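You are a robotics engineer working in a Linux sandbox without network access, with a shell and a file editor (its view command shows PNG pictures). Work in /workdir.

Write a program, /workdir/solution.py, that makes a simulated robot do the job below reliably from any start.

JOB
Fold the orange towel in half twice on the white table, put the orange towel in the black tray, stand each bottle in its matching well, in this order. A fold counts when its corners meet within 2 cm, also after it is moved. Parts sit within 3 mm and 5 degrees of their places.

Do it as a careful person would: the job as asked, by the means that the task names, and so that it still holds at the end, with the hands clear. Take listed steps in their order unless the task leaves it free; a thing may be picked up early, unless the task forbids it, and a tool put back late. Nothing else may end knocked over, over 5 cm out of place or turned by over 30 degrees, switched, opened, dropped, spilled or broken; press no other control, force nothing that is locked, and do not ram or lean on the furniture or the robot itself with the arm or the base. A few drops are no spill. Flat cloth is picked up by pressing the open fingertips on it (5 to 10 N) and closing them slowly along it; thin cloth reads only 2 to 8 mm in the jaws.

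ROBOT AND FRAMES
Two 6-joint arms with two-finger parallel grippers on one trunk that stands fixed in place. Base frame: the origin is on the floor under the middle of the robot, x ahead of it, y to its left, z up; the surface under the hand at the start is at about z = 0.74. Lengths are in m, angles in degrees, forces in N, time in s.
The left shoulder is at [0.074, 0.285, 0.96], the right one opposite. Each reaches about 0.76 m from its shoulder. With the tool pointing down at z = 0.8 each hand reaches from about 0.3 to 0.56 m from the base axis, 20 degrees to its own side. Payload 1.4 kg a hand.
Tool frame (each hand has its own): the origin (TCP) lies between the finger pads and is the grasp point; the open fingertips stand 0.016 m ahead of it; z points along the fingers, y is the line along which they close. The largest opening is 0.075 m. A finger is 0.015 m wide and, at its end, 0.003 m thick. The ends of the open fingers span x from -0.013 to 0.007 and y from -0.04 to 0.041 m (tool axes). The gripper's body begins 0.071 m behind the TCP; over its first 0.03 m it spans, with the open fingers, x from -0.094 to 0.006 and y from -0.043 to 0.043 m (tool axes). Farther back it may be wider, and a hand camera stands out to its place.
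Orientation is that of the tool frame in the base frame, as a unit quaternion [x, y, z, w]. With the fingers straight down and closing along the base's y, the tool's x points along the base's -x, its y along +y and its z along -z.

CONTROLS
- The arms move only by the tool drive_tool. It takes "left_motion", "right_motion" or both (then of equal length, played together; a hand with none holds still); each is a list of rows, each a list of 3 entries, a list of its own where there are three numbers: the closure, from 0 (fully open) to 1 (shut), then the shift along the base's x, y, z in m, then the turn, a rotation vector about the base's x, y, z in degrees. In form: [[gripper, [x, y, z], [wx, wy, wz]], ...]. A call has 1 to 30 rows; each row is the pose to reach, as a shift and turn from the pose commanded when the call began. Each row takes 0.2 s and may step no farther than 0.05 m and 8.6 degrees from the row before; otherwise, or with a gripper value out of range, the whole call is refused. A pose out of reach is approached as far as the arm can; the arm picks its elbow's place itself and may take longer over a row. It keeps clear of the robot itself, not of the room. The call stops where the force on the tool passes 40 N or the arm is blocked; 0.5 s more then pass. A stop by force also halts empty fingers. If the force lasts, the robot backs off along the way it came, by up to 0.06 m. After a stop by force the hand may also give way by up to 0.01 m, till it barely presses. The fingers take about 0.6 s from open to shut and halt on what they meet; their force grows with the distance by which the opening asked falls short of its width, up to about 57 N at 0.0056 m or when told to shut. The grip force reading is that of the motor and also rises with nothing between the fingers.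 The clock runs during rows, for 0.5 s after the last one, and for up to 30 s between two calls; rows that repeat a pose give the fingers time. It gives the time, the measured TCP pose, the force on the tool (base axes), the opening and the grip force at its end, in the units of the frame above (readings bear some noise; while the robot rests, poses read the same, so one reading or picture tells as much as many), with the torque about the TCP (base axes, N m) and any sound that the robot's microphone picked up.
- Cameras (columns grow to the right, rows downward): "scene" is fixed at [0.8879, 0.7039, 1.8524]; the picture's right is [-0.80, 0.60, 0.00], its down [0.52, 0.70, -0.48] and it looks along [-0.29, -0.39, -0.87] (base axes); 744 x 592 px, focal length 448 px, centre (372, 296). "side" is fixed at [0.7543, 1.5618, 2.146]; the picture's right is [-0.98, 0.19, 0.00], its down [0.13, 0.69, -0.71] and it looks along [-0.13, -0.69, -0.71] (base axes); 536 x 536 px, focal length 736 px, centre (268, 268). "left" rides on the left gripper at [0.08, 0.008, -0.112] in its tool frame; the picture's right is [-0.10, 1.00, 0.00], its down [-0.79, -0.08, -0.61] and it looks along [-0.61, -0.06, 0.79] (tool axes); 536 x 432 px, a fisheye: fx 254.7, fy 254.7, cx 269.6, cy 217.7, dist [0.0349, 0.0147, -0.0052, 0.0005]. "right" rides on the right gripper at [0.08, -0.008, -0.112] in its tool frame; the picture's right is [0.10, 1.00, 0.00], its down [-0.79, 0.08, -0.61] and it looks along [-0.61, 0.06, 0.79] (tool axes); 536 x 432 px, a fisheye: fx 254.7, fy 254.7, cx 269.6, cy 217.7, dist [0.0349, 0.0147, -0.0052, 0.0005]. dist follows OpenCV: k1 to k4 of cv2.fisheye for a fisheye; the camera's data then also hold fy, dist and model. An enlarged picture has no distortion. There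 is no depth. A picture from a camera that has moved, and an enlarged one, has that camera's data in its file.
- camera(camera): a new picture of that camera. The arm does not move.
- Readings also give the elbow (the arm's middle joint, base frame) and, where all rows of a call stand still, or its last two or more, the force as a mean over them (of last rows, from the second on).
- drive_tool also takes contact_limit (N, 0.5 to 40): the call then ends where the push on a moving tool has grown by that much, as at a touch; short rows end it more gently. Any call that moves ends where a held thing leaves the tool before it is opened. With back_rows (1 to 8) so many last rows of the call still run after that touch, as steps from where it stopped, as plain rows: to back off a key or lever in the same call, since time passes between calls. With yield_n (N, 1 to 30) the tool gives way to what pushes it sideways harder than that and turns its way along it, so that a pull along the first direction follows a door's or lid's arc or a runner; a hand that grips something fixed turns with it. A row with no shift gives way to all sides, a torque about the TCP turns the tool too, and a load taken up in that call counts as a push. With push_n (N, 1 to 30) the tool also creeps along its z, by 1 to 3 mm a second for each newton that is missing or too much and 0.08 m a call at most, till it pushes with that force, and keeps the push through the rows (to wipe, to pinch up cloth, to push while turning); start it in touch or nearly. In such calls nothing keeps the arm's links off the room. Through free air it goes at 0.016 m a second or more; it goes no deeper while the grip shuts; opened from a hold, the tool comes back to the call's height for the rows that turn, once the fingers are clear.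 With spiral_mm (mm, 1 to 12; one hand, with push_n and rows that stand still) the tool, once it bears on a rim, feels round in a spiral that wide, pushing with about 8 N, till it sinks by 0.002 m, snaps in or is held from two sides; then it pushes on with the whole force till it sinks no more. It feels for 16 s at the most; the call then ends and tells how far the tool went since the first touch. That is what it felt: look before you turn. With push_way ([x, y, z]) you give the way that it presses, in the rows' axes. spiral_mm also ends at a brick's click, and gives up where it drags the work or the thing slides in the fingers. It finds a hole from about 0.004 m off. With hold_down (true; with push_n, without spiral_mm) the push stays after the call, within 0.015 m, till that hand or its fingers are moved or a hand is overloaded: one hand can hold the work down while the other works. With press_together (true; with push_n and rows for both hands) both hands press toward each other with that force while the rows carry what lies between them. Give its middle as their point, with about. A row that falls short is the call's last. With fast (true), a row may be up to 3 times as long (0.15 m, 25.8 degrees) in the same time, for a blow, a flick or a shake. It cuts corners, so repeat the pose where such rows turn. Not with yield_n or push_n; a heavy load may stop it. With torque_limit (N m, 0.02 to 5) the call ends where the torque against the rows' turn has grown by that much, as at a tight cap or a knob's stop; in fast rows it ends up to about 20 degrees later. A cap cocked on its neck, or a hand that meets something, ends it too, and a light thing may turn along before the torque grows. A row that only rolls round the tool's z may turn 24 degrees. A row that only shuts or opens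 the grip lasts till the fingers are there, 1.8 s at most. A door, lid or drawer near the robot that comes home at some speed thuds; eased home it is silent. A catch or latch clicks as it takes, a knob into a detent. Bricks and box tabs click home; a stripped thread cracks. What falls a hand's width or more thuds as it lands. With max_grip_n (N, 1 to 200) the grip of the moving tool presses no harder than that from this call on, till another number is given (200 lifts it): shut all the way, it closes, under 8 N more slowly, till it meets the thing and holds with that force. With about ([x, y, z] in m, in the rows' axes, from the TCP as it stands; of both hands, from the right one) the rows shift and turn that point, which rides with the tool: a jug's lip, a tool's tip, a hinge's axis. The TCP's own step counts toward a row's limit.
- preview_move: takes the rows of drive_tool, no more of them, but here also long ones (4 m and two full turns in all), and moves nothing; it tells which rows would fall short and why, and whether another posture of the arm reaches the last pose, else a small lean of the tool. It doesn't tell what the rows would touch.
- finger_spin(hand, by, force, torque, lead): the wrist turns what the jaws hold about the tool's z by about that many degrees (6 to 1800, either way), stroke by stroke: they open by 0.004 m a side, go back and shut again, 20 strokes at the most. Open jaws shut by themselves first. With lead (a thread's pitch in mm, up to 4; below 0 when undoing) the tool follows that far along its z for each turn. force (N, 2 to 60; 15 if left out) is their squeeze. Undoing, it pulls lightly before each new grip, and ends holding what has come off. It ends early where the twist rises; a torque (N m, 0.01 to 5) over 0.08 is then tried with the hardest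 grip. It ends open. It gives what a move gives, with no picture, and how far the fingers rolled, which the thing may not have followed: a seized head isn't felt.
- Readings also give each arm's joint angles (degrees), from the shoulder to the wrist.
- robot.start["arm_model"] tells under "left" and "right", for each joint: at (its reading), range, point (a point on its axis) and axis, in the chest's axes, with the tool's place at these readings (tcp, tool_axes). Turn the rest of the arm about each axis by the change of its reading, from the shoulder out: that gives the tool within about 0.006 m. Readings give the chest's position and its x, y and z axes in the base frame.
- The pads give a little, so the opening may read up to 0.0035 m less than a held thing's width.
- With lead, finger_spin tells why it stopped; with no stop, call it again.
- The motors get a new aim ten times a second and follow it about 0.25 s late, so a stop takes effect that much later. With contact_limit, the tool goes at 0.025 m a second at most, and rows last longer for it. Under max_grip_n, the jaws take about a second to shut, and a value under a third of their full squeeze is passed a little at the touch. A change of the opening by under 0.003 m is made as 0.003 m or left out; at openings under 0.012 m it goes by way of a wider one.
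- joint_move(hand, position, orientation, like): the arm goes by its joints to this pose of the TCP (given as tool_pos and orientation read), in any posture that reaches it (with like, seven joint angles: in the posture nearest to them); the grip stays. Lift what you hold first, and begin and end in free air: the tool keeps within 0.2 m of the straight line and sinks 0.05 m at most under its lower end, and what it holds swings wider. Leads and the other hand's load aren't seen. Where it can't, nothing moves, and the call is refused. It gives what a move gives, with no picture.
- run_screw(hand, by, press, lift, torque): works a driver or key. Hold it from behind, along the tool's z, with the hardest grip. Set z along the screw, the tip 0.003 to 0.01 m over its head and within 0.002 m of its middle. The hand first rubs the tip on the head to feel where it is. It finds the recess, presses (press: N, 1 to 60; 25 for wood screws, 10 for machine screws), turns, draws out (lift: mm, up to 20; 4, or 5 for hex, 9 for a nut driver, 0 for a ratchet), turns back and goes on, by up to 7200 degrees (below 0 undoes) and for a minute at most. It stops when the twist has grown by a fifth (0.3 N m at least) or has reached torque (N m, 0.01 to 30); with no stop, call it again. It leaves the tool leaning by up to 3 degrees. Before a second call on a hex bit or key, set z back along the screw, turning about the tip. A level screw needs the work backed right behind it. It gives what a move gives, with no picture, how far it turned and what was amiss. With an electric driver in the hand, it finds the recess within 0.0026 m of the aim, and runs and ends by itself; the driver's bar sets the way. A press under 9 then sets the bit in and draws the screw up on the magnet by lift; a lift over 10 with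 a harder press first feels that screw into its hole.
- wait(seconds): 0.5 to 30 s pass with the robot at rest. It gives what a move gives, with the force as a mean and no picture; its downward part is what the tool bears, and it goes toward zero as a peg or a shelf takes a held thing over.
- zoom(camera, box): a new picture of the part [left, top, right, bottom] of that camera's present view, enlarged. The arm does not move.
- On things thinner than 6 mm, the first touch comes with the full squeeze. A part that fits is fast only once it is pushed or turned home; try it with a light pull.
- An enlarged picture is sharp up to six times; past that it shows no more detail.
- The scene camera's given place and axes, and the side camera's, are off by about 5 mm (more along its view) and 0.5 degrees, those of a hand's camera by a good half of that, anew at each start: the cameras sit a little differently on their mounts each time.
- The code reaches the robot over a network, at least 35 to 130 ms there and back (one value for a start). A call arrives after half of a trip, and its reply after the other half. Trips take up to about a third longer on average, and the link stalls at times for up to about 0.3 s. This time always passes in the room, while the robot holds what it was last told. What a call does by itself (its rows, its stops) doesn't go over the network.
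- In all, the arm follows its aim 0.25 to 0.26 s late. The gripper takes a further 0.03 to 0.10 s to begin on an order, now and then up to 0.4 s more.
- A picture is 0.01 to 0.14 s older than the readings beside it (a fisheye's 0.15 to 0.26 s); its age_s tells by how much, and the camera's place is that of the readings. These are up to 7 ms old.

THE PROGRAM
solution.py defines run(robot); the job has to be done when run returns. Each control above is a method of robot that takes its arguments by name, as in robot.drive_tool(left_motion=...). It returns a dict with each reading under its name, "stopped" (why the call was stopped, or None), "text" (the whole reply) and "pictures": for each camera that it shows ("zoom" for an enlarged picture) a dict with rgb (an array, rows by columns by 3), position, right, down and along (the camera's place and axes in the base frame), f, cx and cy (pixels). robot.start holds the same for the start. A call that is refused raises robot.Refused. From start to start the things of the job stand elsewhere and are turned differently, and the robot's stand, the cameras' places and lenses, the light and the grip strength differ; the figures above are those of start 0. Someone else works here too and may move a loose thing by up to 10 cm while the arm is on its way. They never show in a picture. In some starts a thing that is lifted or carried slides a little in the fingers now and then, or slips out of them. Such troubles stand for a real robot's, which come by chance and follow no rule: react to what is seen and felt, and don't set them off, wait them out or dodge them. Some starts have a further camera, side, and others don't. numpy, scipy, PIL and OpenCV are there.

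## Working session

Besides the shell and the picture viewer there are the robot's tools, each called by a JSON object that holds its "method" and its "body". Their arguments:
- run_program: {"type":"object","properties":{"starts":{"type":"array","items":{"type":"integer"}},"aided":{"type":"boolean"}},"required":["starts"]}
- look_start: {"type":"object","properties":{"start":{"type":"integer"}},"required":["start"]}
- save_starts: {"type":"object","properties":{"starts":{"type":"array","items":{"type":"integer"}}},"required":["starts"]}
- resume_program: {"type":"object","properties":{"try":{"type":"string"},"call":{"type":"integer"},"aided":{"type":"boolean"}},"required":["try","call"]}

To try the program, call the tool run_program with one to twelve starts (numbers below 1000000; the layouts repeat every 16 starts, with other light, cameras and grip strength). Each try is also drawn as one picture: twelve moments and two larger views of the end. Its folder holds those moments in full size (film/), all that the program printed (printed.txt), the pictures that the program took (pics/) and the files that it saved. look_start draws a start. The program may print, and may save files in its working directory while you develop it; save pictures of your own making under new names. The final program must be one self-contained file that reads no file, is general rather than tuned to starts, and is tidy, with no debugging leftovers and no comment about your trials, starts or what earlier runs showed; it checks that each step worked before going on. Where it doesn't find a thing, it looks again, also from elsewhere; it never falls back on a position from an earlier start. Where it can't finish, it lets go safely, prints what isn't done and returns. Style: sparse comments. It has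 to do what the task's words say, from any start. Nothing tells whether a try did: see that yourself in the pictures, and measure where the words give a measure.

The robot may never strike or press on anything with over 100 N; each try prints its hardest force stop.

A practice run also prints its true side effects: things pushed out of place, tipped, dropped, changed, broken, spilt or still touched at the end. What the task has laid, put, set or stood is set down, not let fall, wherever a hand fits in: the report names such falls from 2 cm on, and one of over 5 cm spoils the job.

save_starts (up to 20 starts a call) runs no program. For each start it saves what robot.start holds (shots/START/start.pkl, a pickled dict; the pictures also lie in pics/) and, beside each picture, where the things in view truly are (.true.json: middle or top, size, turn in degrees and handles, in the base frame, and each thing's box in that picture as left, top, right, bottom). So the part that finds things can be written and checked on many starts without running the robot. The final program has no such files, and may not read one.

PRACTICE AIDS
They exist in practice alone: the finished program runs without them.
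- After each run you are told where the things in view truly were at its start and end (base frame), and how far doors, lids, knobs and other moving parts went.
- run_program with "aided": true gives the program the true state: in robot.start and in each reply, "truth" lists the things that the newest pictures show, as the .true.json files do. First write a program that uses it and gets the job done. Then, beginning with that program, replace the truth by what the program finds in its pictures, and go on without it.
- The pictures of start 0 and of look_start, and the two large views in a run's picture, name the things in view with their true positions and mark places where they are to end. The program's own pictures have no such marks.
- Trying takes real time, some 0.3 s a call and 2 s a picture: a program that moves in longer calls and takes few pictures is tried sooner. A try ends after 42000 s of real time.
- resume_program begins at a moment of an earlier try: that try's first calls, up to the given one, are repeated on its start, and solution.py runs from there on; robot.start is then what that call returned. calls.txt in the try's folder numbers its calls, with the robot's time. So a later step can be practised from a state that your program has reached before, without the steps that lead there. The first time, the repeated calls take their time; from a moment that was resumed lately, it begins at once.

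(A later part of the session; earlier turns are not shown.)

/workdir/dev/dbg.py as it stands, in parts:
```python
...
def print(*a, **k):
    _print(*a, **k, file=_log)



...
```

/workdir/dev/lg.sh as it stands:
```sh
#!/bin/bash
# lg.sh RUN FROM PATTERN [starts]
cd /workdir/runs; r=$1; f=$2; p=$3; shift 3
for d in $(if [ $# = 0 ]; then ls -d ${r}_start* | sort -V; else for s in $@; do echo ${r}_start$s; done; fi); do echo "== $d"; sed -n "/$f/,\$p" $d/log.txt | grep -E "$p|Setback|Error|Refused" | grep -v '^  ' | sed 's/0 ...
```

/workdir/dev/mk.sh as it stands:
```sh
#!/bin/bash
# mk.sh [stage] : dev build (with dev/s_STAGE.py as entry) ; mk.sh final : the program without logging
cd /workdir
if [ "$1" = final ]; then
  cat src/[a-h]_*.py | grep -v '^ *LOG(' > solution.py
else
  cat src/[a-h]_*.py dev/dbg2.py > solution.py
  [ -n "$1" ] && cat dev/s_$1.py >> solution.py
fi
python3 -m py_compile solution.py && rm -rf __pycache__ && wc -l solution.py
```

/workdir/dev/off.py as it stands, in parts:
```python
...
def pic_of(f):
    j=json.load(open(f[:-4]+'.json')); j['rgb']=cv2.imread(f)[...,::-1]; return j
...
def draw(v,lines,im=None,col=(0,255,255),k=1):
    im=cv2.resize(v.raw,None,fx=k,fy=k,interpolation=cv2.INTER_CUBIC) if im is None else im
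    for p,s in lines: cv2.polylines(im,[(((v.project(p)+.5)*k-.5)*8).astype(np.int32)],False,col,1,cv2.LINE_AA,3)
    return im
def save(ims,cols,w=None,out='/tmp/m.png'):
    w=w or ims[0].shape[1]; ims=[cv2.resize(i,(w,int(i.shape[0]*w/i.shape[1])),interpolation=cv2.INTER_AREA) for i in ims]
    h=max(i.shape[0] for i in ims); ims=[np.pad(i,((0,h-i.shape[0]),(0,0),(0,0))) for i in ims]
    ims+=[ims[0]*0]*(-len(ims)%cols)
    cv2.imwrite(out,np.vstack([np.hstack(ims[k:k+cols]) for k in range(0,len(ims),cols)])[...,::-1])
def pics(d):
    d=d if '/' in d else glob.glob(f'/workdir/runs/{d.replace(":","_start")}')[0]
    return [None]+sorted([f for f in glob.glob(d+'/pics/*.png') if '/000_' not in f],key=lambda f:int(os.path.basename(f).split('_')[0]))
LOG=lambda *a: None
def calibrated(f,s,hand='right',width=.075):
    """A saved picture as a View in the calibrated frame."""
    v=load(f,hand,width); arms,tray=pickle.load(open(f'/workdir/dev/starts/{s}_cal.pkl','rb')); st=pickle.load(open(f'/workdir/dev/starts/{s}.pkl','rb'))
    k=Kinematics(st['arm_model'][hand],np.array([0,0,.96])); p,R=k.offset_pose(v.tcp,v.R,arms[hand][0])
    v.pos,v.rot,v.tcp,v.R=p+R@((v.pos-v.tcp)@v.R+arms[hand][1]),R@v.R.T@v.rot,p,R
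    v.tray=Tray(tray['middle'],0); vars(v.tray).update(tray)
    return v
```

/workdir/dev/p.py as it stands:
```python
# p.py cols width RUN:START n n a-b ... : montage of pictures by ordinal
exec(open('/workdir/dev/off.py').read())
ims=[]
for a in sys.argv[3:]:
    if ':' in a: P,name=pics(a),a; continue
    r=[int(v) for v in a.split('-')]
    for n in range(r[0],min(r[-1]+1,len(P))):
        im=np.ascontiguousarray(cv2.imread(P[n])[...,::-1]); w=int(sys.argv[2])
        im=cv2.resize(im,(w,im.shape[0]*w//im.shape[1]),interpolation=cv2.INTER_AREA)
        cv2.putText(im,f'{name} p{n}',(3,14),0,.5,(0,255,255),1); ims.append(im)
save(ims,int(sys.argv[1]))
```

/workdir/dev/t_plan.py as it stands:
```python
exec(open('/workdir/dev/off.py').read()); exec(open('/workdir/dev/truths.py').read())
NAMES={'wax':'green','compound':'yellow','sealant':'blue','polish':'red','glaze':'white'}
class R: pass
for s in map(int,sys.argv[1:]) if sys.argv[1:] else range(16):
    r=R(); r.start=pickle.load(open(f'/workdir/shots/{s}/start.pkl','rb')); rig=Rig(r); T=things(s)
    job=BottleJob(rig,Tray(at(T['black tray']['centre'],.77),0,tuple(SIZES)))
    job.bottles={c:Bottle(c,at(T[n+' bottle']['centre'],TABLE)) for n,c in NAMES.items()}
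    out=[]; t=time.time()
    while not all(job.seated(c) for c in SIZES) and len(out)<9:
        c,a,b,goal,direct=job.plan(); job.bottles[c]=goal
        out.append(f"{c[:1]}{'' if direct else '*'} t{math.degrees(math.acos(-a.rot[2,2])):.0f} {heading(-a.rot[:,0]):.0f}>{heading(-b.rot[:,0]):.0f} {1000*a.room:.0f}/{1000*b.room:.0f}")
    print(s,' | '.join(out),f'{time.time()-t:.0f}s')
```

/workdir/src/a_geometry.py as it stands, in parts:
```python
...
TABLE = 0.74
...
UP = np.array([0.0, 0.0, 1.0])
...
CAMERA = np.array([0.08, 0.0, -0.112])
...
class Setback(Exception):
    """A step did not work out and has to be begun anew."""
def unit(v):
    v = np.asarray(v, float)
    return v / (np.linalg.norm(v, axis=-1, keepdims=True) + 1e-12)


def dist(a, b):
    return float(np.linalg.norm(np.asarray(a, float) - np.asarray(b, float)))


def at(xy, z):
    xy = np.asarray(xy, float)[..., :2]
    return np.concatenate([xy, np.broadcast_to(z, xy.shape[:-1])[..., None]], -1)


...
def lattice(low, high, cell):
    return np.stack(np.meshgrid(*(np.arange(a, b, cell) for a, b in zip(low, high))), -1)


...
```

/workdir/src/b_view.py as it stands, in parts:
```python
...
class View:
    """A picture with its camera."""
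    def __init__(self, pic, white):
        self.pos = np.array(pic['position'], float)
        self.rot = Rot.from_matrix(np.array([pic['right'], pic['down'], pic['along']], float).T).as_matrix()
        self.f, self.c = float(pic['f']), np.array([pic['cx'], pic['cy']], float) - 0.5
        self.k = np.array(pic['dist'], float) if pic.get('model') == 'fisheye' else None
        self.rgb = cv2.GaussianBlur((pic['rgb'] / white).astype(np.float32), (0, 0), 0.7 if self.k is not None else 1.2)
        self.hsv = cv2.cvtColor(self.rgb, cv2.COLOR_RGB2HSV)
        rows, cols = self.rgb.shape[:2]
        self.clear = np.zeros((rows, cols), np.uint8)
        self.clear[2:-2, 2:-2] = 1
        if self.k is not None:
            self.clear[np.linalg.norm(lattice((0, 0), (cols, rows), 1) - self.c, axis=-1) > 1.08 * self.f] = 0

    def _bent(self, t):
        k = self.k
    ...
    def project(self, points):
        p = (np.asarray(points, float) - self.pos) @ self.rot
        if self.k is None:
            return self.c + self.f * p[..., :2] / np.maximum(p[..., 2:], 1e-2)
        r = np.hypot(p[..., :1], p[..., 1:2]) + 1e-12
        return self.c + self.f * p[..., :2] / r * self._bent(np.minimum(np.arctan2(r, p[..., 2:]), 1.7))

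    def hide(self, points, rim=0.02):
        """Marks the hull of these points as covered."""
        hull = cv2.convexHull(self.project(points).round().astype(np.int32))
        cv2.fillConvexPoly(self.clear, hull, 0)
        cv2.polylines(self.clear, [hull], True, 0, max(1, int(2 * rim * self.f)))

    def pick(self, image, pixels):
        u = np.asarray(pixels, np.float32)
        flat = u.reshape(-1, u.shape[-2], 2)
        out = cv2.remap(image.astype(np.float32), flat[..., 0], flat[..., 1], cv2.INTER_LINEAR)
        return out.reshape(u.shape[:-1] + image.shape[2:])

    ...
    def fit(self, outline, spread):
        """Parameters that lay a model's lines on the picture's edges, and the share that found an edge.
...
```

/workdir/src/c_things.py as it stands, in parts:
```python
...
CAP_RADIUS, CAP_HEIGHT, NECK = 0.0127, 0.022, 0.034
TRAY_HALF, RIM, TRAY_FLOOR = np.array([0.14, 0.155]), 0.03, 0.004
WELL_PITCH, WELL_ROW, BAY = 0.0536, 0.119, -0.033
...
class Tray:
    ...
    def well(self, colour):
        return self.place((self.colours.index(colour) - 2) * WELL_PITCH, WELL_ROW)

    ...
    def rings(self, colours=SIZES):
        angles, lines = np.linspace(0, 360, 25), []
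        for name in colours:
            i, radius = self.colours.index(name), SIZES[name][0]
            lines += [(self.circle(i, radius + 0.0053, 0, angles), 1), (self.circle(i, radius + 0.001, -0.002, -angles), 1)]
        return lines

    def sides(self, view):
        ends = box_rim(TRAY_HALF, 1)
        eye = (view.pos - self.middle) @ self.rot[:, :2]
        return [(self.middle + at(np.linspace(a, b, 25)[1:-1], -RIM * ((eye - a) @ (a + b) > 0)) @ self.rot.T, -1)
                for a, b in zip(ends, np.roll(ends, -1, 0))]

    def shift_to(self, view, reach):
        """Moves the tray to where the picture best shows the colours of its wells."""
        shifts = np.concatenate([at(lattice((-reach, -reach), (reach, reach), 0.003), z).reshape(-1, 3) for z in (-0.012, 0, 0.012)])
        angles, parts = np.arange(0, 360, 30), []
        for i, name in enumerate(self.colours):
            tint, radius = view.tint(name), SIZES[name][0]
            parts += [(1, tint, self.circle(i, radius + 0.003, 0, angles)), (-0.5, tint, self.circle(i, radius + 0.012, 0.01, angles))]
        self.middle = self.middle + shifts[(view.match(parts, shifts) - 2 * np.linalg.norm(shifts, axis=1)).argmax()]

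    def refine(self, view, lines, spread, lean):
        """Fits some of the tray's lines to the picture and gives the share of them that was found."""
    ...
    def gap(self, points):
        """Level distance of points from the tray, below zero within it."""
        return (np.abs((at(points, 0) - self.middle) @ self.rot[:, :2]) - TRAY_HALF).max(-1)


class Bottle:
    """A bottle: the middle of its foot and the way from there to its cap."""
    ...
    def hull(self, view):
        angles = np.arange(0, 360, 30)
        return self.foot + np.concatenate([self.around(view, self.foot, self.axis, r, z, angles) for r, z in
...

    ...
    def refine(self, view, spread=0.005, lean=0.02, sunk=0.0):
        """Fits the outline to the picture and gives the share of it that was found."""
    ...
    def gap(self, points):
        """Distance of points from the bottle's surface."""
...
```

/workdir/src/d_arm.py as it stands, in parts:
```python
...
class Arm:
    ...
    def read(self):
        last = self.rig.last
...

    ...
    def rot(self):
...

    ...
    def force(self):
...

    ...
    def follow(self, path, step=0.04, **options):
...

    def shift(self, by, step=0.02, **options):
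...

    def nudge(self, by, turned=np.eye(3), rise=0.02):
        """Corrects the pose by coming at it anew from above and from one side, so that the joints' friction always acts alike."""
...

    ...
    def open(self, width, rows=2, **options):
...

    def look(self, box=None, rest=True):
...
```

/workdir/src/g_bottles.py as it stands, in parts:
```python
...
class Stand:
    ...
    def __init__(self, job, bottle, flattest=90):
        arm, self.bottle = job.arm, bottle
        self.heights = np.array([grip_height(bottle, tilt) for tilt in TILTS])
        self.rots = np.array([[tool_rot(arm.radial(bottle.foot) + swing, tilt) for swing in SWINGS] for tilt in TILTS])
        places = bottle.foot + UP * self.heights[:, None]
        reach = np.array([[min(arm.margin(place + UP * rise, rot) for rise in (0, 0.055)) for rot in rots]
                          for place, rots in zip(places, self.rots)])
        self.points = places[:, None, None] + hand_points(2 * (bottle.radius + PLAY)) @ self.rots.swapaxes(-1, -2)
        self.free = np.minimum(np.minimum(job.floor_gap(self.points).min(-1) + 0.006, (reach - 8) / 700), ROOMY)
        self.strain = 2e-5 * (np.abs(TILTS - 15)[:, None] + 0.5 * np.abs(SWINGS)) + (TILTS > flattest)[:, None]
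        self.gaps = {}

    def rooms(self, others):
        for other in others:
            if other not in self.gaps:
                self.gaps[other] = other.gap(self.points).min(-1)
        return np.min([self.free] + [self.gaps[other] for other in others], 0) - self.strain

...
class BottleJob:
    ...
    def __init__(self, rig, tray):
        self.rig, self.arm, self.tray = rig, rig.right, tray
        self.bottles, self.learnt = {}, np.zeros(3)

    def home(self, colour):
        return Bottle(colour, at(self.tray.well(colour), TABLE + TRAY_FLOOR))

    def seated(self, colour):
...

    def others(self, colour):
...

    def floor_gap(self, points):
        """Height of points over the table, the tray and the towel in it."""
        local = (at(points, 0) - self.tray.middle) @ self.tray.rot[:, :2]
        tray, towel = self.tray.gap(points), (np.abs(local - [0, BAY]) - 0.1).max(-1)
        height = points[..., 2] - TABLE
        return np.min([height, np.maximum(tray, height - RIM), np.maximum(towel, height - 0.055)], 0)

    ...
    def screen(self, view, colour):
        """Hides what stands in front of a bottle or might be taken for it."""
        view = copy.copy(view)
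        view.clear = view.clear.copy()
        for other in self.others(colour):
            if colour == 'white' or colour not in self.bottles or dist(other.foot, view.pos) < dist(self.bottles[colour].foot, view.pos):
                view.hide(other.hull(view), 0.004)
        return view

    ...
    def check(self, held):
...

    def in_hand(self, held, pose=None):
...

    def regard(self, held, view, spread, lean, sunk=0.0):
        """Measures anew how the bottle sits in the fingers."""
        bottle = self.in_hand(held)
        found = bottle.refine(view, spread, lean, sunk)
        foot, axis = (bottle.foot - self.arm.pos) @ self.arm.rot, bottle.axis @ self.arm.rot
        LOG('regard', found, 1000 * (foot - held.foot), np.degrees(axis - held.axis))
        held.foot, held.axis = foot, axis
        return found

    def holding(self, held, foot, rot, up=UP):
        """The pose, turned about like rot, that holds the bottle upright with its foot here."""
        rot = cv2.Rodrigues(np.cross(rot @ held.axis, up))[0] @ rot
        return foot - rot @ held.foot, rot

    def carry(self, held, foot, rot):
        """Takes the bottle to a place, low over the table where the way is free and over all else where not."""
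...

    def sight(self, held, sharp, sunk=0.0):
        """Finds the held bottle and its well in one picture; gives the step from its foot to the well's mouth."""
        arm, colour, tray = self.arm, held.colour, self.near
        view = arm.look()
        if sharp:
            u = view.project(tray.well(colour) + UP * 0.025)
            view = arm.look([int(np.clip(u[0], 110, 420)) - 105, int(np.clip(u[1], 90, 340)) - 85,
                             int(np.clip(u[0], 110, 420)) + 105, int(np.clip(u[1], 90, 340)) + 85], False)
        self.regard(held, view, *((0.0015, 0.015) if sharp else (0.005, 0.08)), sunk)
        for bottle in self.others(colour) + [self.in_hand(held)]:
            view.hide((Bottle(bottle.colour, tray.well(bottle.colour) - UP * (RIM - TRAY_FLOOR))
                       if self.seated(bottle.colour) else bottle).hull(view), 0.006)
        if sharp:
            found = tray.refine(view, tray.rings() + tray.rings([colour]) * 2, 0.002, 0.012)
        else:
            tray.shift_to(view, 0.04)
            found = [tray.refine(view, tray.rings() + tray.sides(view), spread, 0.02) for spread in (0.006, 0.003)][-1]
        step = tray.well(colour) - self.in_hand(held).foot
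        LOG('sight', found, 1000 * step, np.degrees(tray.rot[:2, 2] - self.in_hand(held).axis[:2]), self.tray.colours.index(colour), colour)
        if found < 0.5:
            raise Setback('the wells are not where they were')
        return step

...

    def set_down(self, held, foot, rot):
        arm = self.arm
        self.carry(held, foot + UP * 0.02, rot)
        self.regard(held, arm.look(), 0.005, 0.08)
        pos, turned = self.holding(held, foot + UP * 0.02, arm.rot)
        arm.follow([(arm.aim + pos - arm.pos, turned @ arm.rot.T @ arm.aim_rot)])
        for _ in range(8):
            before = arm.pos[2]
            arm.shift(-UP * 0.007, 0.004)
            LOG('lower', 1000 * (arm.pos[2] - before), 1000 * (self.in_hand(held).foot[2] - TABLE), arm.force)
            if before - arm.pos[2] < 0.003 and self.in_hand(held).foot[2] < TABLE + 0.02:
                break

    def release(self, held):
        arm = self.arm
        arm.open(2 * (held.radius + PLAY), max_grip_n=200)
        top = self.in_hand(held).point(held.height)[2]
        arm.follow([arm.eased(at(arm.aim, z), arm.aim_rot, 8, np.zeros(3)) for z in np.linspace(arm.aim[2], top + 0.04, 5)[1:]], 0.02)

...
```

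```bash
cd /workdir && python3 - <<'E'
p='src/c_things.py'; s=open(p).read()
s=s.replace("shifts = np.concatenate([at(lattice((-reach, -reach), (reach, reach), 0.003), z).reshape(-1, 3) for z in (-0.012, 0, 0.012)])","shifts = at(lattice((-reach, -reach), (reach, reach), 0.002), 0).reshape(-1, 3)")
open(p,'w').write(s)
p='src/b_view.py'; s=open(p).read()
s=s.replace("""> 1.08 * self.f] = 0
""","""> 1.08 * self.f] = 0
        self.field = self.clear.copy()
""")
s=s.replace('''    def pick(self, image, pixels):''','''    def anew(self, bare=False):
        """The same picture with a mask of its own; a bare one has nothing marked as covered."""
        view = copy.copy(self)
        view.clear = (self.field if bare else self.clear).copy()
        return view

    def pick(self, image, pixels):''')
open(p,'w').write(s)
p='src/g_bottles.py'; s=open(p).read()
s=s.replace("""        view = copy.copy(view)
        view.clear = view.clear.copy()
""","""        view = view.anew()
""")
s=s.replace("""        self.gaps = {}
""","""        eyes = (places + UP * 0.03)[:, None] + self.rots @ CAMERA
        self.sight = np.linspace(eyes, bottle.foot + UP * 0.025 + 0.02 * at(unit(eyes - bottle.foot), 0), 9, axis=2)
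        self.gaps = {}
""")
s=s.replace("self.gaps[other] = other.gap(self.points).min(-1)","self.gaps[other] = np.minimum(other.gap(self.points).min(-1), 0.01 + 0.4 * np.maximum(other.gap(self.sight).min(-1), 0))")
a=s.index("    def regard(self"); b=s.index("    def holding(self")
s=s[:a]+'''    def regard(self, held, view, sunk=0.0):
        """Measures anew how the bottle sits in the fingers, where it may have slid."""
        view, bottle = view.anew(True), self.in_hand(held)
        for other in self.standing(held.colour):
            if dist(other.foot, view.pos) < dist(bottle.foot, view.pos):
                view.hide(other.hull(view), 0.01)
        found = bottle.refine(view, 0.002, 0.008, sunk)
        if found < 0.85:
            slid = self.in_hand(held)
            better = [slid.refine(view, *spreads, sunk) for spreads in ((0.008, 0.15), (0.004, 0.05), (0.002, 0.02))][-1]
            found, bottle = max((found + 0.05, bottle), (better, slid), key=lambda fit: fit[0])
        foot, axis = (bottle.foot - self.arm.pos) @ self.arm.rot, bottle.axis @ self.arm.rot
        LOG('regard', found, 1000 * (foot - held.foot), np.degrees(axis - held.axis))
        held.foot, held.axis = foot, axis
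        return found

'''+s[b:]
s=s.replace('''    def floor_gap(self''','''    def standing(self, colour):
        """The other bottles, those in wells placed by the last close look at the tray."""
        return [Bottle(b.colour, self.near.well(b.colour) - UP * WELL_DEPTH) if self.seated(b.colour) else b for b in self.others(colour)]

    def floor_gap(self''')
s=s.replace("self.bottles, self.learnt = {}, np.zeros(3)","self.bottles, self.near = {}, copy.copy(tray)")
s=s.replace("at(self.tray.well(colour), TABLE + TRAY_FLOOR))","self.tray.well(colour) - UP * WELL_DEPTH)")
a=s.index("    def sight(self"); b=s.index("    def set_down(self")
s=s[:a]+'''    def sight(self, held, reach=0.0):
        """Finds the held bottle and its well in one picture; gives the step from its foot to the well's mouth."""
        colour, tray, view = held.colour, self.near, self.arm.look()
        self.regard(held, view)
        view.hide(self.in_hand(held).hull(view), 0.006)
        if reach:
            tray.shift_to(view, reach)
        for other in self.standing(colour):
            view.hide(other.hull(view), 0.006)
        found = [tray.refine(view, tray.rings() + tray.sides(view), spread, 0.01) for spread in (0.004, 0.002)][-1]
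        step = tray.well(colour) - self.in_hand(held).foot
        LOG('sight', found, 1000 * step, np.degrees(tray.rot[:2, 2] - self.in_hand(held).axis[:2]), self.tray.colours.index(colour), colour)
        if found < 0.5:
            raise Setback('the wells are not where they were')
        return step

    def lower(self, held, most):
        """Lowers the bottle in short steps, by no more than this, till something bears it; tells how far it went."""
        arm, start, bears = self.arm, self.arm.pos, self.arm.force[2]
        for _ in range(12):
            before = arm.pos
            if start[2] - before[2] > most:
                break
            arm.shift(np.clip(at(start - before, 0), -0.0015, 0.0015) - UP * 0.007, 0.004)
            LOG('lower', 1000 * (arm.pos - start), arm.force)
            self.check(held)
            if arm.force[2] - bears > 6 or (arm.pos - arm.aim)[2] > 0.018 or before[2] - arm.pos[2] < 0.002 < start[2] - before[2]:
                break
        return start[2] - arm.pos[2]

    def insert(self, held, rot):
        """Brings the bottle over its well by sight and lowers it in."""
        arm, colour = self.arm, held.colour
        self.near = copy.copy(self.tray)
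        self.carry(held, self.near.well(colour) + [0, -0.04, 0.045], rot)
        self.sight(held, 0.03)
        for _ in range(4):
            pos, turned = self.holding(held, self.near.well(colour) + UP * 0.013, arm.rot)
            arm.nudge(pos - arm.pos, turned @ arm.rot.T)
            step = self.sight(held)
            for _ in range(3):
                if np.linalg.norm(step[:2]) > 0.0015:
                    arm.nudge(step + UP * 0.013)
                    step = self.sight(held)
            hover = arm.aim
            sunk = self.lower(held, WELL_DEPTH - step[2]) + step[2]
            LOG('sunk', sunk)
            if sunk > 0.015:
                return
            arm.follow([(hover + UP * 0.015, arm.aim_rot)], 0.01)
            arm.nudge(-UP * 0.015)
            self.sight(held)
        raise Setback(f'the {colour} bottle would not go into its well')

'''+s[b:]
a=s.index("        self.regard(held, arm.look(), 0.005, 0.08)"); b=s.index("    def release(self")
s=s[:a]+'''        self.regard(held, arm.look())
        pos, turned = self.holding(held, foot + UP * 0.015, arm.rot)
        arm.nudge(pos - arm.pos, turned @ arm.rot.T, 0.01)
        self.lower(held, 0.035)

'''+s[b:]
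open(p,'w').write(s)
p='src/c_things.py'; s=open(p).read()
s=s.replace("TRAY_HALF, RIM, TRAY_FLOOR = np.array([0.14, 0.155]), 0.03, 0.004","TRAY_HALF, RIM, WELL_DEPTH = np.array([0.14, 0.155]), 0.03, 0.026")
open(p,'w').write(s)
E
grep -n TRAY_FLOOR src/*; python3 dev/t_plan.py 0 2 8 10 14; dev/mk.sh bot
```

```text
0 w t15 -9>35 16/16 | r t15 -8>-1 16/16 | b t35 7>13 16/15 | y t15 -32>-1 16/16 | g t40 -5>15 16/15 2s
2 w t25 -71>47 15/16 | r t15 -1>1 16/16 | b t25 11>7 16/15 | y t15 -5>2 16/15 | g t40 25>9 16/15 2s
8 w t40 59>40 15/16 | r t35 -1>14 16/15 | b t25 19>-2 16/15 | y t35 -1>12 16/15 | g t10 13>-3 16/15 2s
10 w t25 22>47 16/16 | r t25 95>1 12/15 | b t25 -15>7 16/15 | y t15 -6>2 16/15 | g t45 13>9 15/15 2s
14 w t40 -3>34 15/16 | r t35 -11>7 16/15 | b t25 -1>-0 16/15 | y t15 -7>4 16/16 | g* t75 7>-10 12/12 | g t10 -10>-1 16/15 2s
1666 solution.py
```

{"method": "run_program", "body": {"starts": [14,10,11], "aided": true}}

```text
start 14: the program ran to its end; ended at 67 s after 47 calls; force stops 0; side effects: none; picture: runs/042_start14/film.png
truly, at the start (base frame, m): orange towel middle [0.505, 0.301, 0.761], its own corners [[0.462, 0.36, 0.743], [0.394, 0.252, 0.743], [0.676, 0.253, 0.745], [0.519, 0.42, 0.744]], 30% lying open; white table top [0.65, 0.115, 0.74], turned -90.0 degrees; black tray top [0.47, -0.108, 0.744], turned -90.0 degrees; glaze bottle middle [0.437, -0.388, 0.795], turned -154.0 degrees; polish bottle middle [0.514, -0.387, 0.795], turned -126.0 degrees; sealant bottle middle [0.534, -0.306, 0.79], turned -42.0 degrees; compound bottle middle [0.339, -0.334, 0.79], turned 60.0 degrees; wax bottle middle [0.788, -0.207, 0.785], turned 98.0 degrees; black tray middle [0.47, -0.075, 0.755], turned -90.0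 degrees
truly, at the end (base frame, m): orange towel middle [0.505, 0.301, 0.761], its own corners [[0.462, 0.36, 0.743], [0.394, 0.252, 0.743], [0.676, 0.253, 0.745], [0.519, 0.42, 0.744]], 30% lying open; white table top [0.65, 0.115, 0.74], turned -90.0 degrees; black tray top [0.47, -0.108, 0.744], turned -90.0 degrees; glaze bottle middle [0.448, -0.305, 0.761], turned 171.0 degrees; polish bottle middle [0.514, -0.387, 0.795], turned -126.0 degrees; sealant bottle middle [0.534, -0.306, 0.79], turned -42.0 degrees; compound bottle middle [0.339, -0.334, 0.79], turned 60.0 degrees; wax bottle middle [0.788, -0.207, 0.785], turned 98.0 degrees; black tray middle [0.47, -0.075, 0.755], turned -90.0 degrees; timing belt middle [0.53, -0.735, 0.751], turned 0.0 degrees

start 10: the program ran to its end; ended at 241 s after 190 calls; force stops 0; side effects: pk wax is still touched; picture: runs/042_start10/film.png
truly, at the start (base frame, m): orange towel middle [0.391, 0.441, 0.758], its own corners [[0.297, 0.494, 0.743], [0.282, 0.376, 0.743], [0.572, 0.387, 0.745], [0.384, 0.566, 0.743]], 36% lying open; white table top [0.5, 0.165, 0.74], turned -90.0 degrees; black tray top [0.32, -0.058, 0.744], turned -90.0 degrees; glaze bottle middle [0.537, -0.105, 0.795], turned 32.0 degrees; polish bottle middle [0.228, -0.286, 0.795], turned -157.0 degrees; sealant bottle middle [0.314, -0.278, 0.79], turned -179.0 degrees; compound bottle middle [0.374, -0.335, 0.79], turned 69.0 degrees; wax bottle middle [0.691, -0.154, 0.785], turned -141.0 degrees; black tray middle [0.32, -0.025, 0.755], turned -90.0 degrees
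truly, at the end (base frame, m): orange towel middle [0.391, 0.441, 0.758], its own corners [[0.297, 0.494, 0.743], [0.282, 0.376, 0.743], [0.572, 0.387, 0.745], [0.384, 0.566, 0.743]], 36% lying open; white table top [0.5, 0.165, 0.74], turned -90.0 degrees; black tray top [0.32, -0.058, 0.744], turned -90.0 degrees; glaze bottle middle [0.429, 0.095, 0.799], turned 57.0 degrees; polish bottle middle [0.374, 0.095, 0.799], turned -70.0 degrees; sealant bottle middle [0.321, 0.095, 0.794], turned -177.0 degrees; compound bottle middle [0.266, 0.096, 0.794], turned 78.0 degrees; wax bottle middle [0.207, 0.099, 0.828], turned -156.0 degrees; black tray middle [0.32, -0.025, 0.755], turned -90.0 degrees

start 11: the program ran to its end; ended at 259 s after 197 calls; force stops 0; side effects: none; picture: runs/042_start11/film.png
truly, at the start (base frame, m): orange towel middle [0.482, 0.33, 0.759], its own corners [[0.441, 0.406, 0.744], [0.368, 0.296, 0.743], [0.646, 0.242, 0.745], [0.479, 0.433, 0.747]], 32% lying open; white table top [0.65, 0.115, 0.74], turned -90.0 degrees; black tray top [0.47, -0.108, 0.744], turned -90.0 degrees; glaze bottle middle [0.496, -0.403, 0.795], turned -163.0 degrees; polish bottle middle [0.49, -0.294, 0.795], turned -110.0 degrees; sealant bottle middle [0.338, -0.301, 0.79], turned 148.0 degrees; compound bottle middle [0.413, -0.314, 0.79], turned 54.0 degrees; wax bottle middle [0.42, -0.432, 0.785], turned 91.0 degrees; black tray middle [0.47, -0.075, 0.755], turned -90.0 degrees
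truly, at the end (base frame, m): orange towel middle [0.482, 0.33, 0.759], its own corners [[0.441, 0.406, 0.744], [0.368, 0.296, 0.743], [0.646, 0.242, 0.745], [0.479, 0.433, 0.747]], 32% lying open; white table top [0.65, 0.115, 0.74], turned -90.0 degrees; black tray top [0.471, -0.108, 0.744], turned -90.0 degrees; glaze bottle middle [0.58, 0.046, 0.799], turned -130.0 degrees; polish bottle middle [0.526, 0.046, 0.799], turned -142.0 degrees; sealant bottle middle [0.471, 0.044, 0.794], turned 147.0 degrees; compound bottle middle [0.416, 0.045, 0.794], turned 60.0 degrees; wax bottle middle [0.363, 0.044, 0.789], turned 107.0 degrees; black tray middle [0.471, -0.075, 0.755], turned -90.0 degrees
truly, parts that move: brown kit box lid flap turns from 90 (shut) to 0 (open) degrees: 0 at the start, 0 to 0 on the way, 0 at the end
```

```bash
cd /workdir && W=110 dev/lg.sh 042 'tray' 'offsets|plan|sight|sunk|call'; W=110 dev/lg.sh 042 'tray' 'lower' 14 | head -14
```

```text
== 042_start10
[36 p11] offsets [-2.1  0.6  1.4 -3.3  1.   0.7] [ 0.8  0.1 -0.8  0.   1.7  0.1] [330.2 -33.8] -.8743 1.0942
[39 p12] plan white True .0158 .0158 ((21.0323 25.0000) (45.3127 25.0000))
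[53 p16] sight .9831 [  7.6  40.  -45. ] [-1.0121 -.9461] true [  8.2  38.  -46. ] 4
[56 p17] sight .9936 [  3.8  -3.7 -17.1] [ .3421 -.7174] true [  5.2  -6.  -16. ] 2
[59 p18] sight 1.0000 [ -0.2   0.5 -13.1] [ .6349 -.8318] true [  1.2  -2.  -12. ] 3
[66 p18] sunk .0261
[68 p18] plan red True .0150 .0154 ((-86.9941 2.0000) (-.2863 2.0000))
[82 p22] sight 1.0000 [  4.8  45.1 -47.4] [ 0.2 -2.1] true [  7.6  41.  -47. ] 2
[85 p23] sight 1.0000 [  6.3  -4.8 -16.9] [ 0.5 -1.7] true [  8.6  -7.  -15. ] 2
[88 p24] sight 1.0000 [ -0.5   0.1 -14.2] [ 0.6 -1.6] true [  0.6  -2.  -12. ] 2
[95 p24] sunk .0241
[97 p24] plan blue True .0158 .0153 ((3.1564 25.0000) (4.7489 25.0000))
[111 p28] sight .9929 [  4.8  43.7 -49.6] [-.0262 -.9865] true [  9.  41. -48.] 2
[114 p29] sight .9917 [  3.5  -4.7 -13.9] [ 1.3392 -1.0989] true [  8.  -5. -12.] 3
[117 p30] sight .9832 [ -1.   -0.7 -13.6] [ 1.8 -0.9] true [  4.  -1. -13.] 3
[124 p30] sunk .0255
[126 p30] plan yellow True .0160 .0154 ((-8.3192 15.0000) (.4701 15.0000))
[140 p34] sight .9571 [  3.   45.4 -48.2] [ .6911 -.7192] true [  5.4  42.  -47. ] 1
[143 p35] sight .9831 [  4.8  -3.5 -14.6] [ 1.4 -1.8] true [  7.4  -6.  -12. ] 2
[146 p36] sight .9727 [ -0.5  -1.  -12.9] [ 1.6 -1.8] true [  2.4  -3.  -11. ] 2
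[153 p36] sunk .0255
[155 p36] plan green False .0153 .0153 ((11.9702 5.0000) (5.3947 5.0000))
[173 p39] plan green True .0159 .0152 ((5.3947 1.0000) (-3.1108 1.0000))
[187 p43] sight .5217 [  2.4  44.6 -49.7] [ 0.766  -.6205] true [  3.8  41.  -47. ] 1
[190 p44] sight .2985 [  7.5  -2.9 -17.3] [-3.3  0.5] true [  5.8  -5.  -12. ] 1
[190 p44] crash Traceback (most recent call last):
<run_path>.Setback: the wells are not where they were
== 042_start11
[36 p11] offsets [-1.5  0.9 -1.5  0.7 -2.3 -1.3] [ 0.828  -.2144 -.9691 -.1778  .5564  .5302] [478.8 -72.6] .3
[39 p12] plan white True .0153 .0154 ((-3.8483 45.0000) (33.4583 45.0000))
[53 p16] sight 1.0000 [ 10.2  44.8 -35.7] [-2.2 -0.8] true [  9.2  44.  -34. ] 2
[56 p17] sight .9904 [  3.1  -4.7 -12.5] [-.2018  .1545] true [  5.2  -4.  -12. ] 0
[59 p18] sight .9798 [ -1.   -0.9 -14.5] [-.2064  .2606] true [  0.2   0.  -13. ] 1
[66 p18] sunk .0256
[68 p18] plan red True .0152 .0153 ((4.2354 35.0000) (6.3236 35.0000))
[82 p22] sight 1.0000 [  8.5  40.8 -40.1] [-1.6 -0.3] true [  7.6  39.  -37. ] 2
[85 p23] sight .9901 [ -0.8  -3.5 -13.1] [-.4802 -.1731] true [  0.6  -4.  -12. ] 1
[88 p24] sight 1.0000 [ 1.9 -0.  -6.7] [-0.854  -.5939] true [ 2.6 -1.  -5. ] 2
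[91 p25] sight .9800 [ -1.5  -0.4 -17.3] [-.6429 -.5189] true [ -0.4  -2.  -15. ] 1
[94 p26] sight .9901 [ -1.3   0.2 -12.5] [-.7133 -.5192] true [ -0.4  -1.  -11. ] 1
[96 p26] sunk -.0033
[100 p27] sight .9802 [ -2.2   0.6 -13.8] [-.7173 -.3081] true [ -1.4  -1.  -12. ] 1
[103 p28] sight .9815 [ 1.7  2.1 -7.9] [-1.0419 -.3139] true [ 1.6  1.  -6. ] 1
[106 p29] sight .9901 [  0.4  -1.  -16.5] [-.7273 -.0602] true [  0.6  -2.  -15. ] 1
[114 p29] sunk .0246
[116 p29] plan blue True .0158 .0154 ((-1.1212 25.0000) (-.3533 25.0000))
[127 p32] sight 1.0000 [  4.3  40.9 -42.8] [-1.0051 -.3499] true [  7.  39. -42.] 1
[130 p33] sight .9916 [  0.9  -4.7 -13.1] [ .4266 -.4075] true [  4.  -6. -12.] 2
[133 p34] sight 1.0000 [ 1.5  1.7 -7.8] [ .1824 -1.1464] true [ 5.  0. -7.] 2
[136 p35] sight 1.0000 [ -1.1  -0.9 -18.9] [ .4556 -.7264] true [  2.  -2. -18.] 2
[144 p35] sunk .0258
[146 p35] plan yellow True .0160 .0156 ((-2.8149 15.0000) (3.5182 15.0000))
[157 p38] sight 1.0000 [  1.5  41.9 -42.1] [-0.418  -.6231] true [  2.4  39.  -40. ] 2
[160 p39] sight 1.0000 [  0.7  -1.  -12.9] [-.3939 -.5478] true [  1.4  -3.  -11. ] 1
[167 p39] sunk .0248
[169 p39] plan green True .0159 .0154 ((-2.6899 1.0000) (-1.9596 1.0000))
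[180 p42] sight 1.0000 [  1.9  42.6 -46. ] [-0.355   .0079] true [  2.8  40.  -43. ] 1
[183 p43] sight .9730 [  2.   -1.8 -14.6] [ .1162 -.1122] true [  2.8  -3.  -12. ] 1
[186 p44] sight .9865 [ -0.9  -2.  -13.8] [ .3631 -.1169] true [ -0.2  -4.  -12. ] 1
[189 p45] sight 1.0000 [  0.   -0.2 -10.5] [ 0.316  -.3206] true [ 0.8 -2.  -9. ] 1
[195 p45] sunk .0251
== 042_start14
[36 p11] offsets [-0.8  1.1 -2.2 -2.1 -0.7 -5.8] [ 1.4828  .6134 -1.2055 -.7511  0.363  -.0947] [490.8 -74.2] 
[39 p12] plan white True .0153 .0154 ((-3.4845 45.0000) (32.7820 45.0000))
[47 p14] call right  [-1.3297 -.8628 -1.4801] .5000 heard: thud | stopped in row 5 (right hand): the held thin
[47 p14] crash Traceback (most recent call last):
<run_path>.Setback: the white bottle left the fingers
== 042_start14
<run_path>.Setback: the white bottle left the fingers
```

```bash
cd /workdir && grep -E "lower" runs/042_start11/log.txt | sed 's/ p[0-9]*\] lower//; s/  */ /g' | awk '{printf "%s | ", $0; if (NR%3==0) print ""}' | cut -c1-170; grep -h "call" runs/042_start14/log.txt | cut -c1-300; grep -E "regard|width" runs/042_start14/log.txt;  python3 dev/p.py 3 520 042:10 43 44 042:11 26
```

```text
[60 [ -0.9 -1.1 -10.8] [ 0.1 -0.1 -0.4] | [61 [ -0.2 -0.2 -17.2] [-2.1 -1.4 -1.2] | [62 [ -0.2 0.6 -24.2] [-6.6 -6.1 -0.1] | 
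[63 [ -0.3 1. -30.3] [-7.6 -5.4 0.2] | [64 [ 0.4 -0.8 -37.9] [-7.7 -4.1 0.1] | [65 [ 2.3 0.7 -40. ] [-1.6 -1. -0.1] | 
[66 [ 3.5 1.5 -40.1] [0.1 0.3 3.4] | [95 [-1. -1. -7.9] [ 0.3 -0.2 -0.3] | [96 [ 1.4 0.6 -9.2] [-2.4 -2.1 -0.4] | 
[107 [ 0.4 0.5 -4.1] [ 0.9 0.7 -1.3] | [108 [ -0.3 -0.2 -11.6] [1.4 1.1 0.9] | [109 [ 0.6 0.6 -15.9] [ 0.3 -0.1 -0.6] | 
[110 [ -0.8 1.6 -23.7] [-2.1 -1.5 -0.6] | [111 [ 0.5 -1.2 -30.8] [ 1.4 0.9 -0.7] | [112 [ 0.1 -0.4 -37.1] [-0.2 0.1 -0.1] | 
[113 [ 1.2 0.2 -41.8] [ 0.2 -0.1 0.1] | [114 [ 1. 2. -41.1] [5.8 5.7 3.3] | [137 [-0.2 0. -6.1] [3.9 4.7 0.4] | 
[138 [ -0.5 -0.2 -13.6] [-6.1 -5. -0.4] | [139 [ -0. 0.1 -20.4] [-0.5 -0.2 0.3] | [140 [ 0.2 -0.4 -26.9] [0. 0.9 0. ] | 
[141 [ 0.6 -0.6 -34.8] [1.5 1.5 0.3] | [142 [ 0.6 0.2 -41.3] [-0.8 -0.6 1. ] | [143 [ 1. 0.1 -43.9] [1.2 1.6 3.6] | 
[144 [ 0.7 0.3 -44.7] [-2.6 -2.2 4.4] | [161 [ 0. -0.2 -7.1] [-5.3 -5.3 -0.6] | [162 [ 0.5 1. -12.4] [-1.3 -0.2 -0.2] | 
[163 [ 0.3 0.5 -19.7] [ 0.2 -0.6 -0.5] | [164 [ 0.3 -0.1 -25.9] [ 0.2 1.5 -0.9] | [165 [ -0.3 0.3 -33.4] [-1.8 -1.4 -0.7] | 
[166 [ 0.5 -0.4 -37.8] [-5.3 -4.4 2.6] | [167 [ 0.2 -0. -37.7] [0.4 0.6 3.9] | [190 [ 0.1 -1. -6.6] [ 0.4 1.1 -1. ] | 
[191 [ -0.1 -1. -13.2] [ 1. 1.6 -0.4] | [192 [ 0.4 -0.3 -20. ] [ 0.9 1.8 -0.7] | [193 [ -0.1 0.2 -27.1] [-1.7 -1.6 -0.6] | 
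[194 [ 0.1 0. -34.8] [ 0.1 -0.3 -0.2] | [195 [ -0.7 0.5 -35.6] [0.6 1.5 3.5] | 
[47 p14] call right  [-1.3297 -0.8628 -1.4801] 0.5000 heard: thud | stopped in row 5 (right hand): the held thing left the tool; the commanded pose is now the measured one
[47 p14] crash Traceback (most recent call last):
[46 p14] width 0.0396 None
[47 p14] width 0.0000 stopped in row 5 (right hand): the held thing left the tool; the commanded pose is now the measured one
```

View /tmp/m.png

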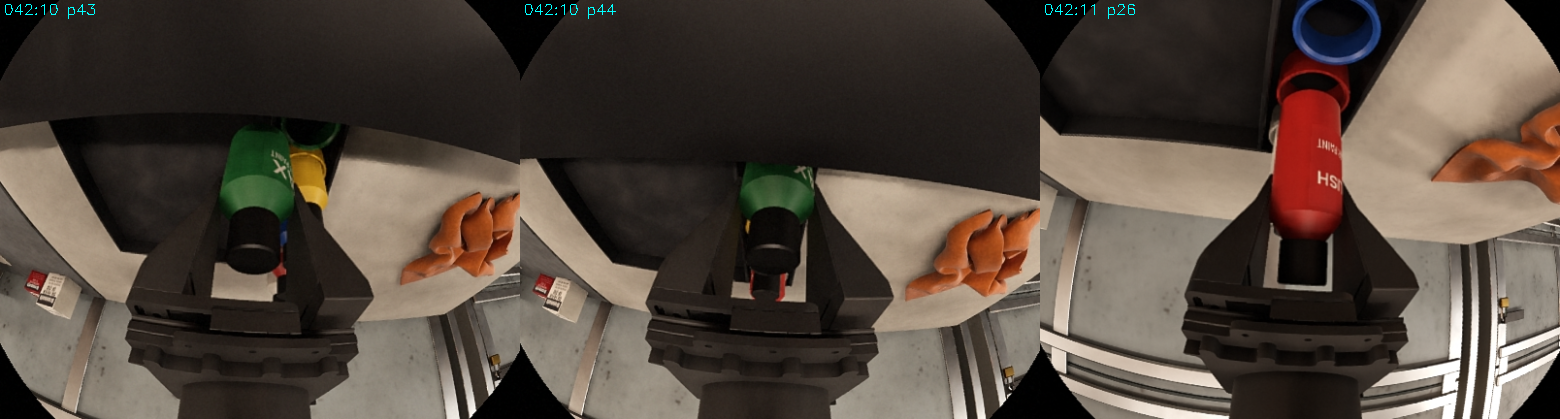

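```bash
cd /workdir && python3 - <<'E'
exec(open('/workdir/dev/off.py').read())
P=pics('042:10'); L=[]
for n in (43,44):
    v=calibrated(P[n],10); g=cv2.GaussianBlur(v.raw.astype(np.float32).mean(2),(0,0),1)
    for col in ((440,470) if n==43 else (400,440,470)):
        row=60+np.argmax(np.diff(g[60:230,col]))+.5
        grid=at(lattice((0.0,-.3),(.4,.5),.001),.74).reshape(-1,3); p=grid[np.linalg.norm(v.project(grid)-[col,row],axis=1).argmin()]
        print(n,col,row,'cam',v.pos,'hit',p,'x at z=.84,.86,.88',[round(p[0]+(v.pos[0]-p[0])*(z-.74)/(v.pos[2]-.74),3) for z in (.84,.86,.88)])
ims=[]
for c in ('scene','side'):
    p=pic_of(f'/workdir/shots/0/pics/000_{c}.png'); v=View(p,255.); v.raw=np.ascontiguousarray(p['rgb'])
    box=lambda z:[(at(np.array([[.14,.38],[.14,-.38],[-.06,-.38],[-.06,.38],[.14,.38]]),z),0)]
    im=draw(v,box(.87),k=3); u=(v.project([.05,0,.87])*3).astype(int); ims.append(im[max(0,u[1]-400):u[1]+400,max(0,u[0]-520):u[0]+520])
save(ims,2,700)
E
```

```text
43 440 143.5 cam [0.1306 0.0463 0.9638] hit [0.236 0.235 0.74 ] x at z=.84,.86,.88 [np.float64(0.189), np.float64(0.179), np.float64(0.17)]
43 470 150.5 cam [0.1306 0.0463 0.9638] hit [0.237 0.283 0.74 ] x at z=.84,.86,.88 [np.float64(0.189), np.float64(0.18), np.float64(0.17)]
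44 400 183.5 cam [0.1313 0.0928 0.9297] hit [0.272 0.226 0.74 ] x at z=.84,.86,.88 [np.float64(0.198), np.float64(0.183), np.float64(0.168)]
44 440 189.5 cam [0.1313 0.0928 0.9297] hit [0.274 0.279 0.74 ] x at z=.84,.86,.88 [np.float64(0.199), np.float64(0.184), np.float64(0.169)]
44 470 194.5 cam [0.1313 0.0928 0.9297] hit [0.277 0.328 0.74 ] x at z=.84,.86,.88 [np.float64(0.2), np.float64(0.185), np.float64(0.169)]
```

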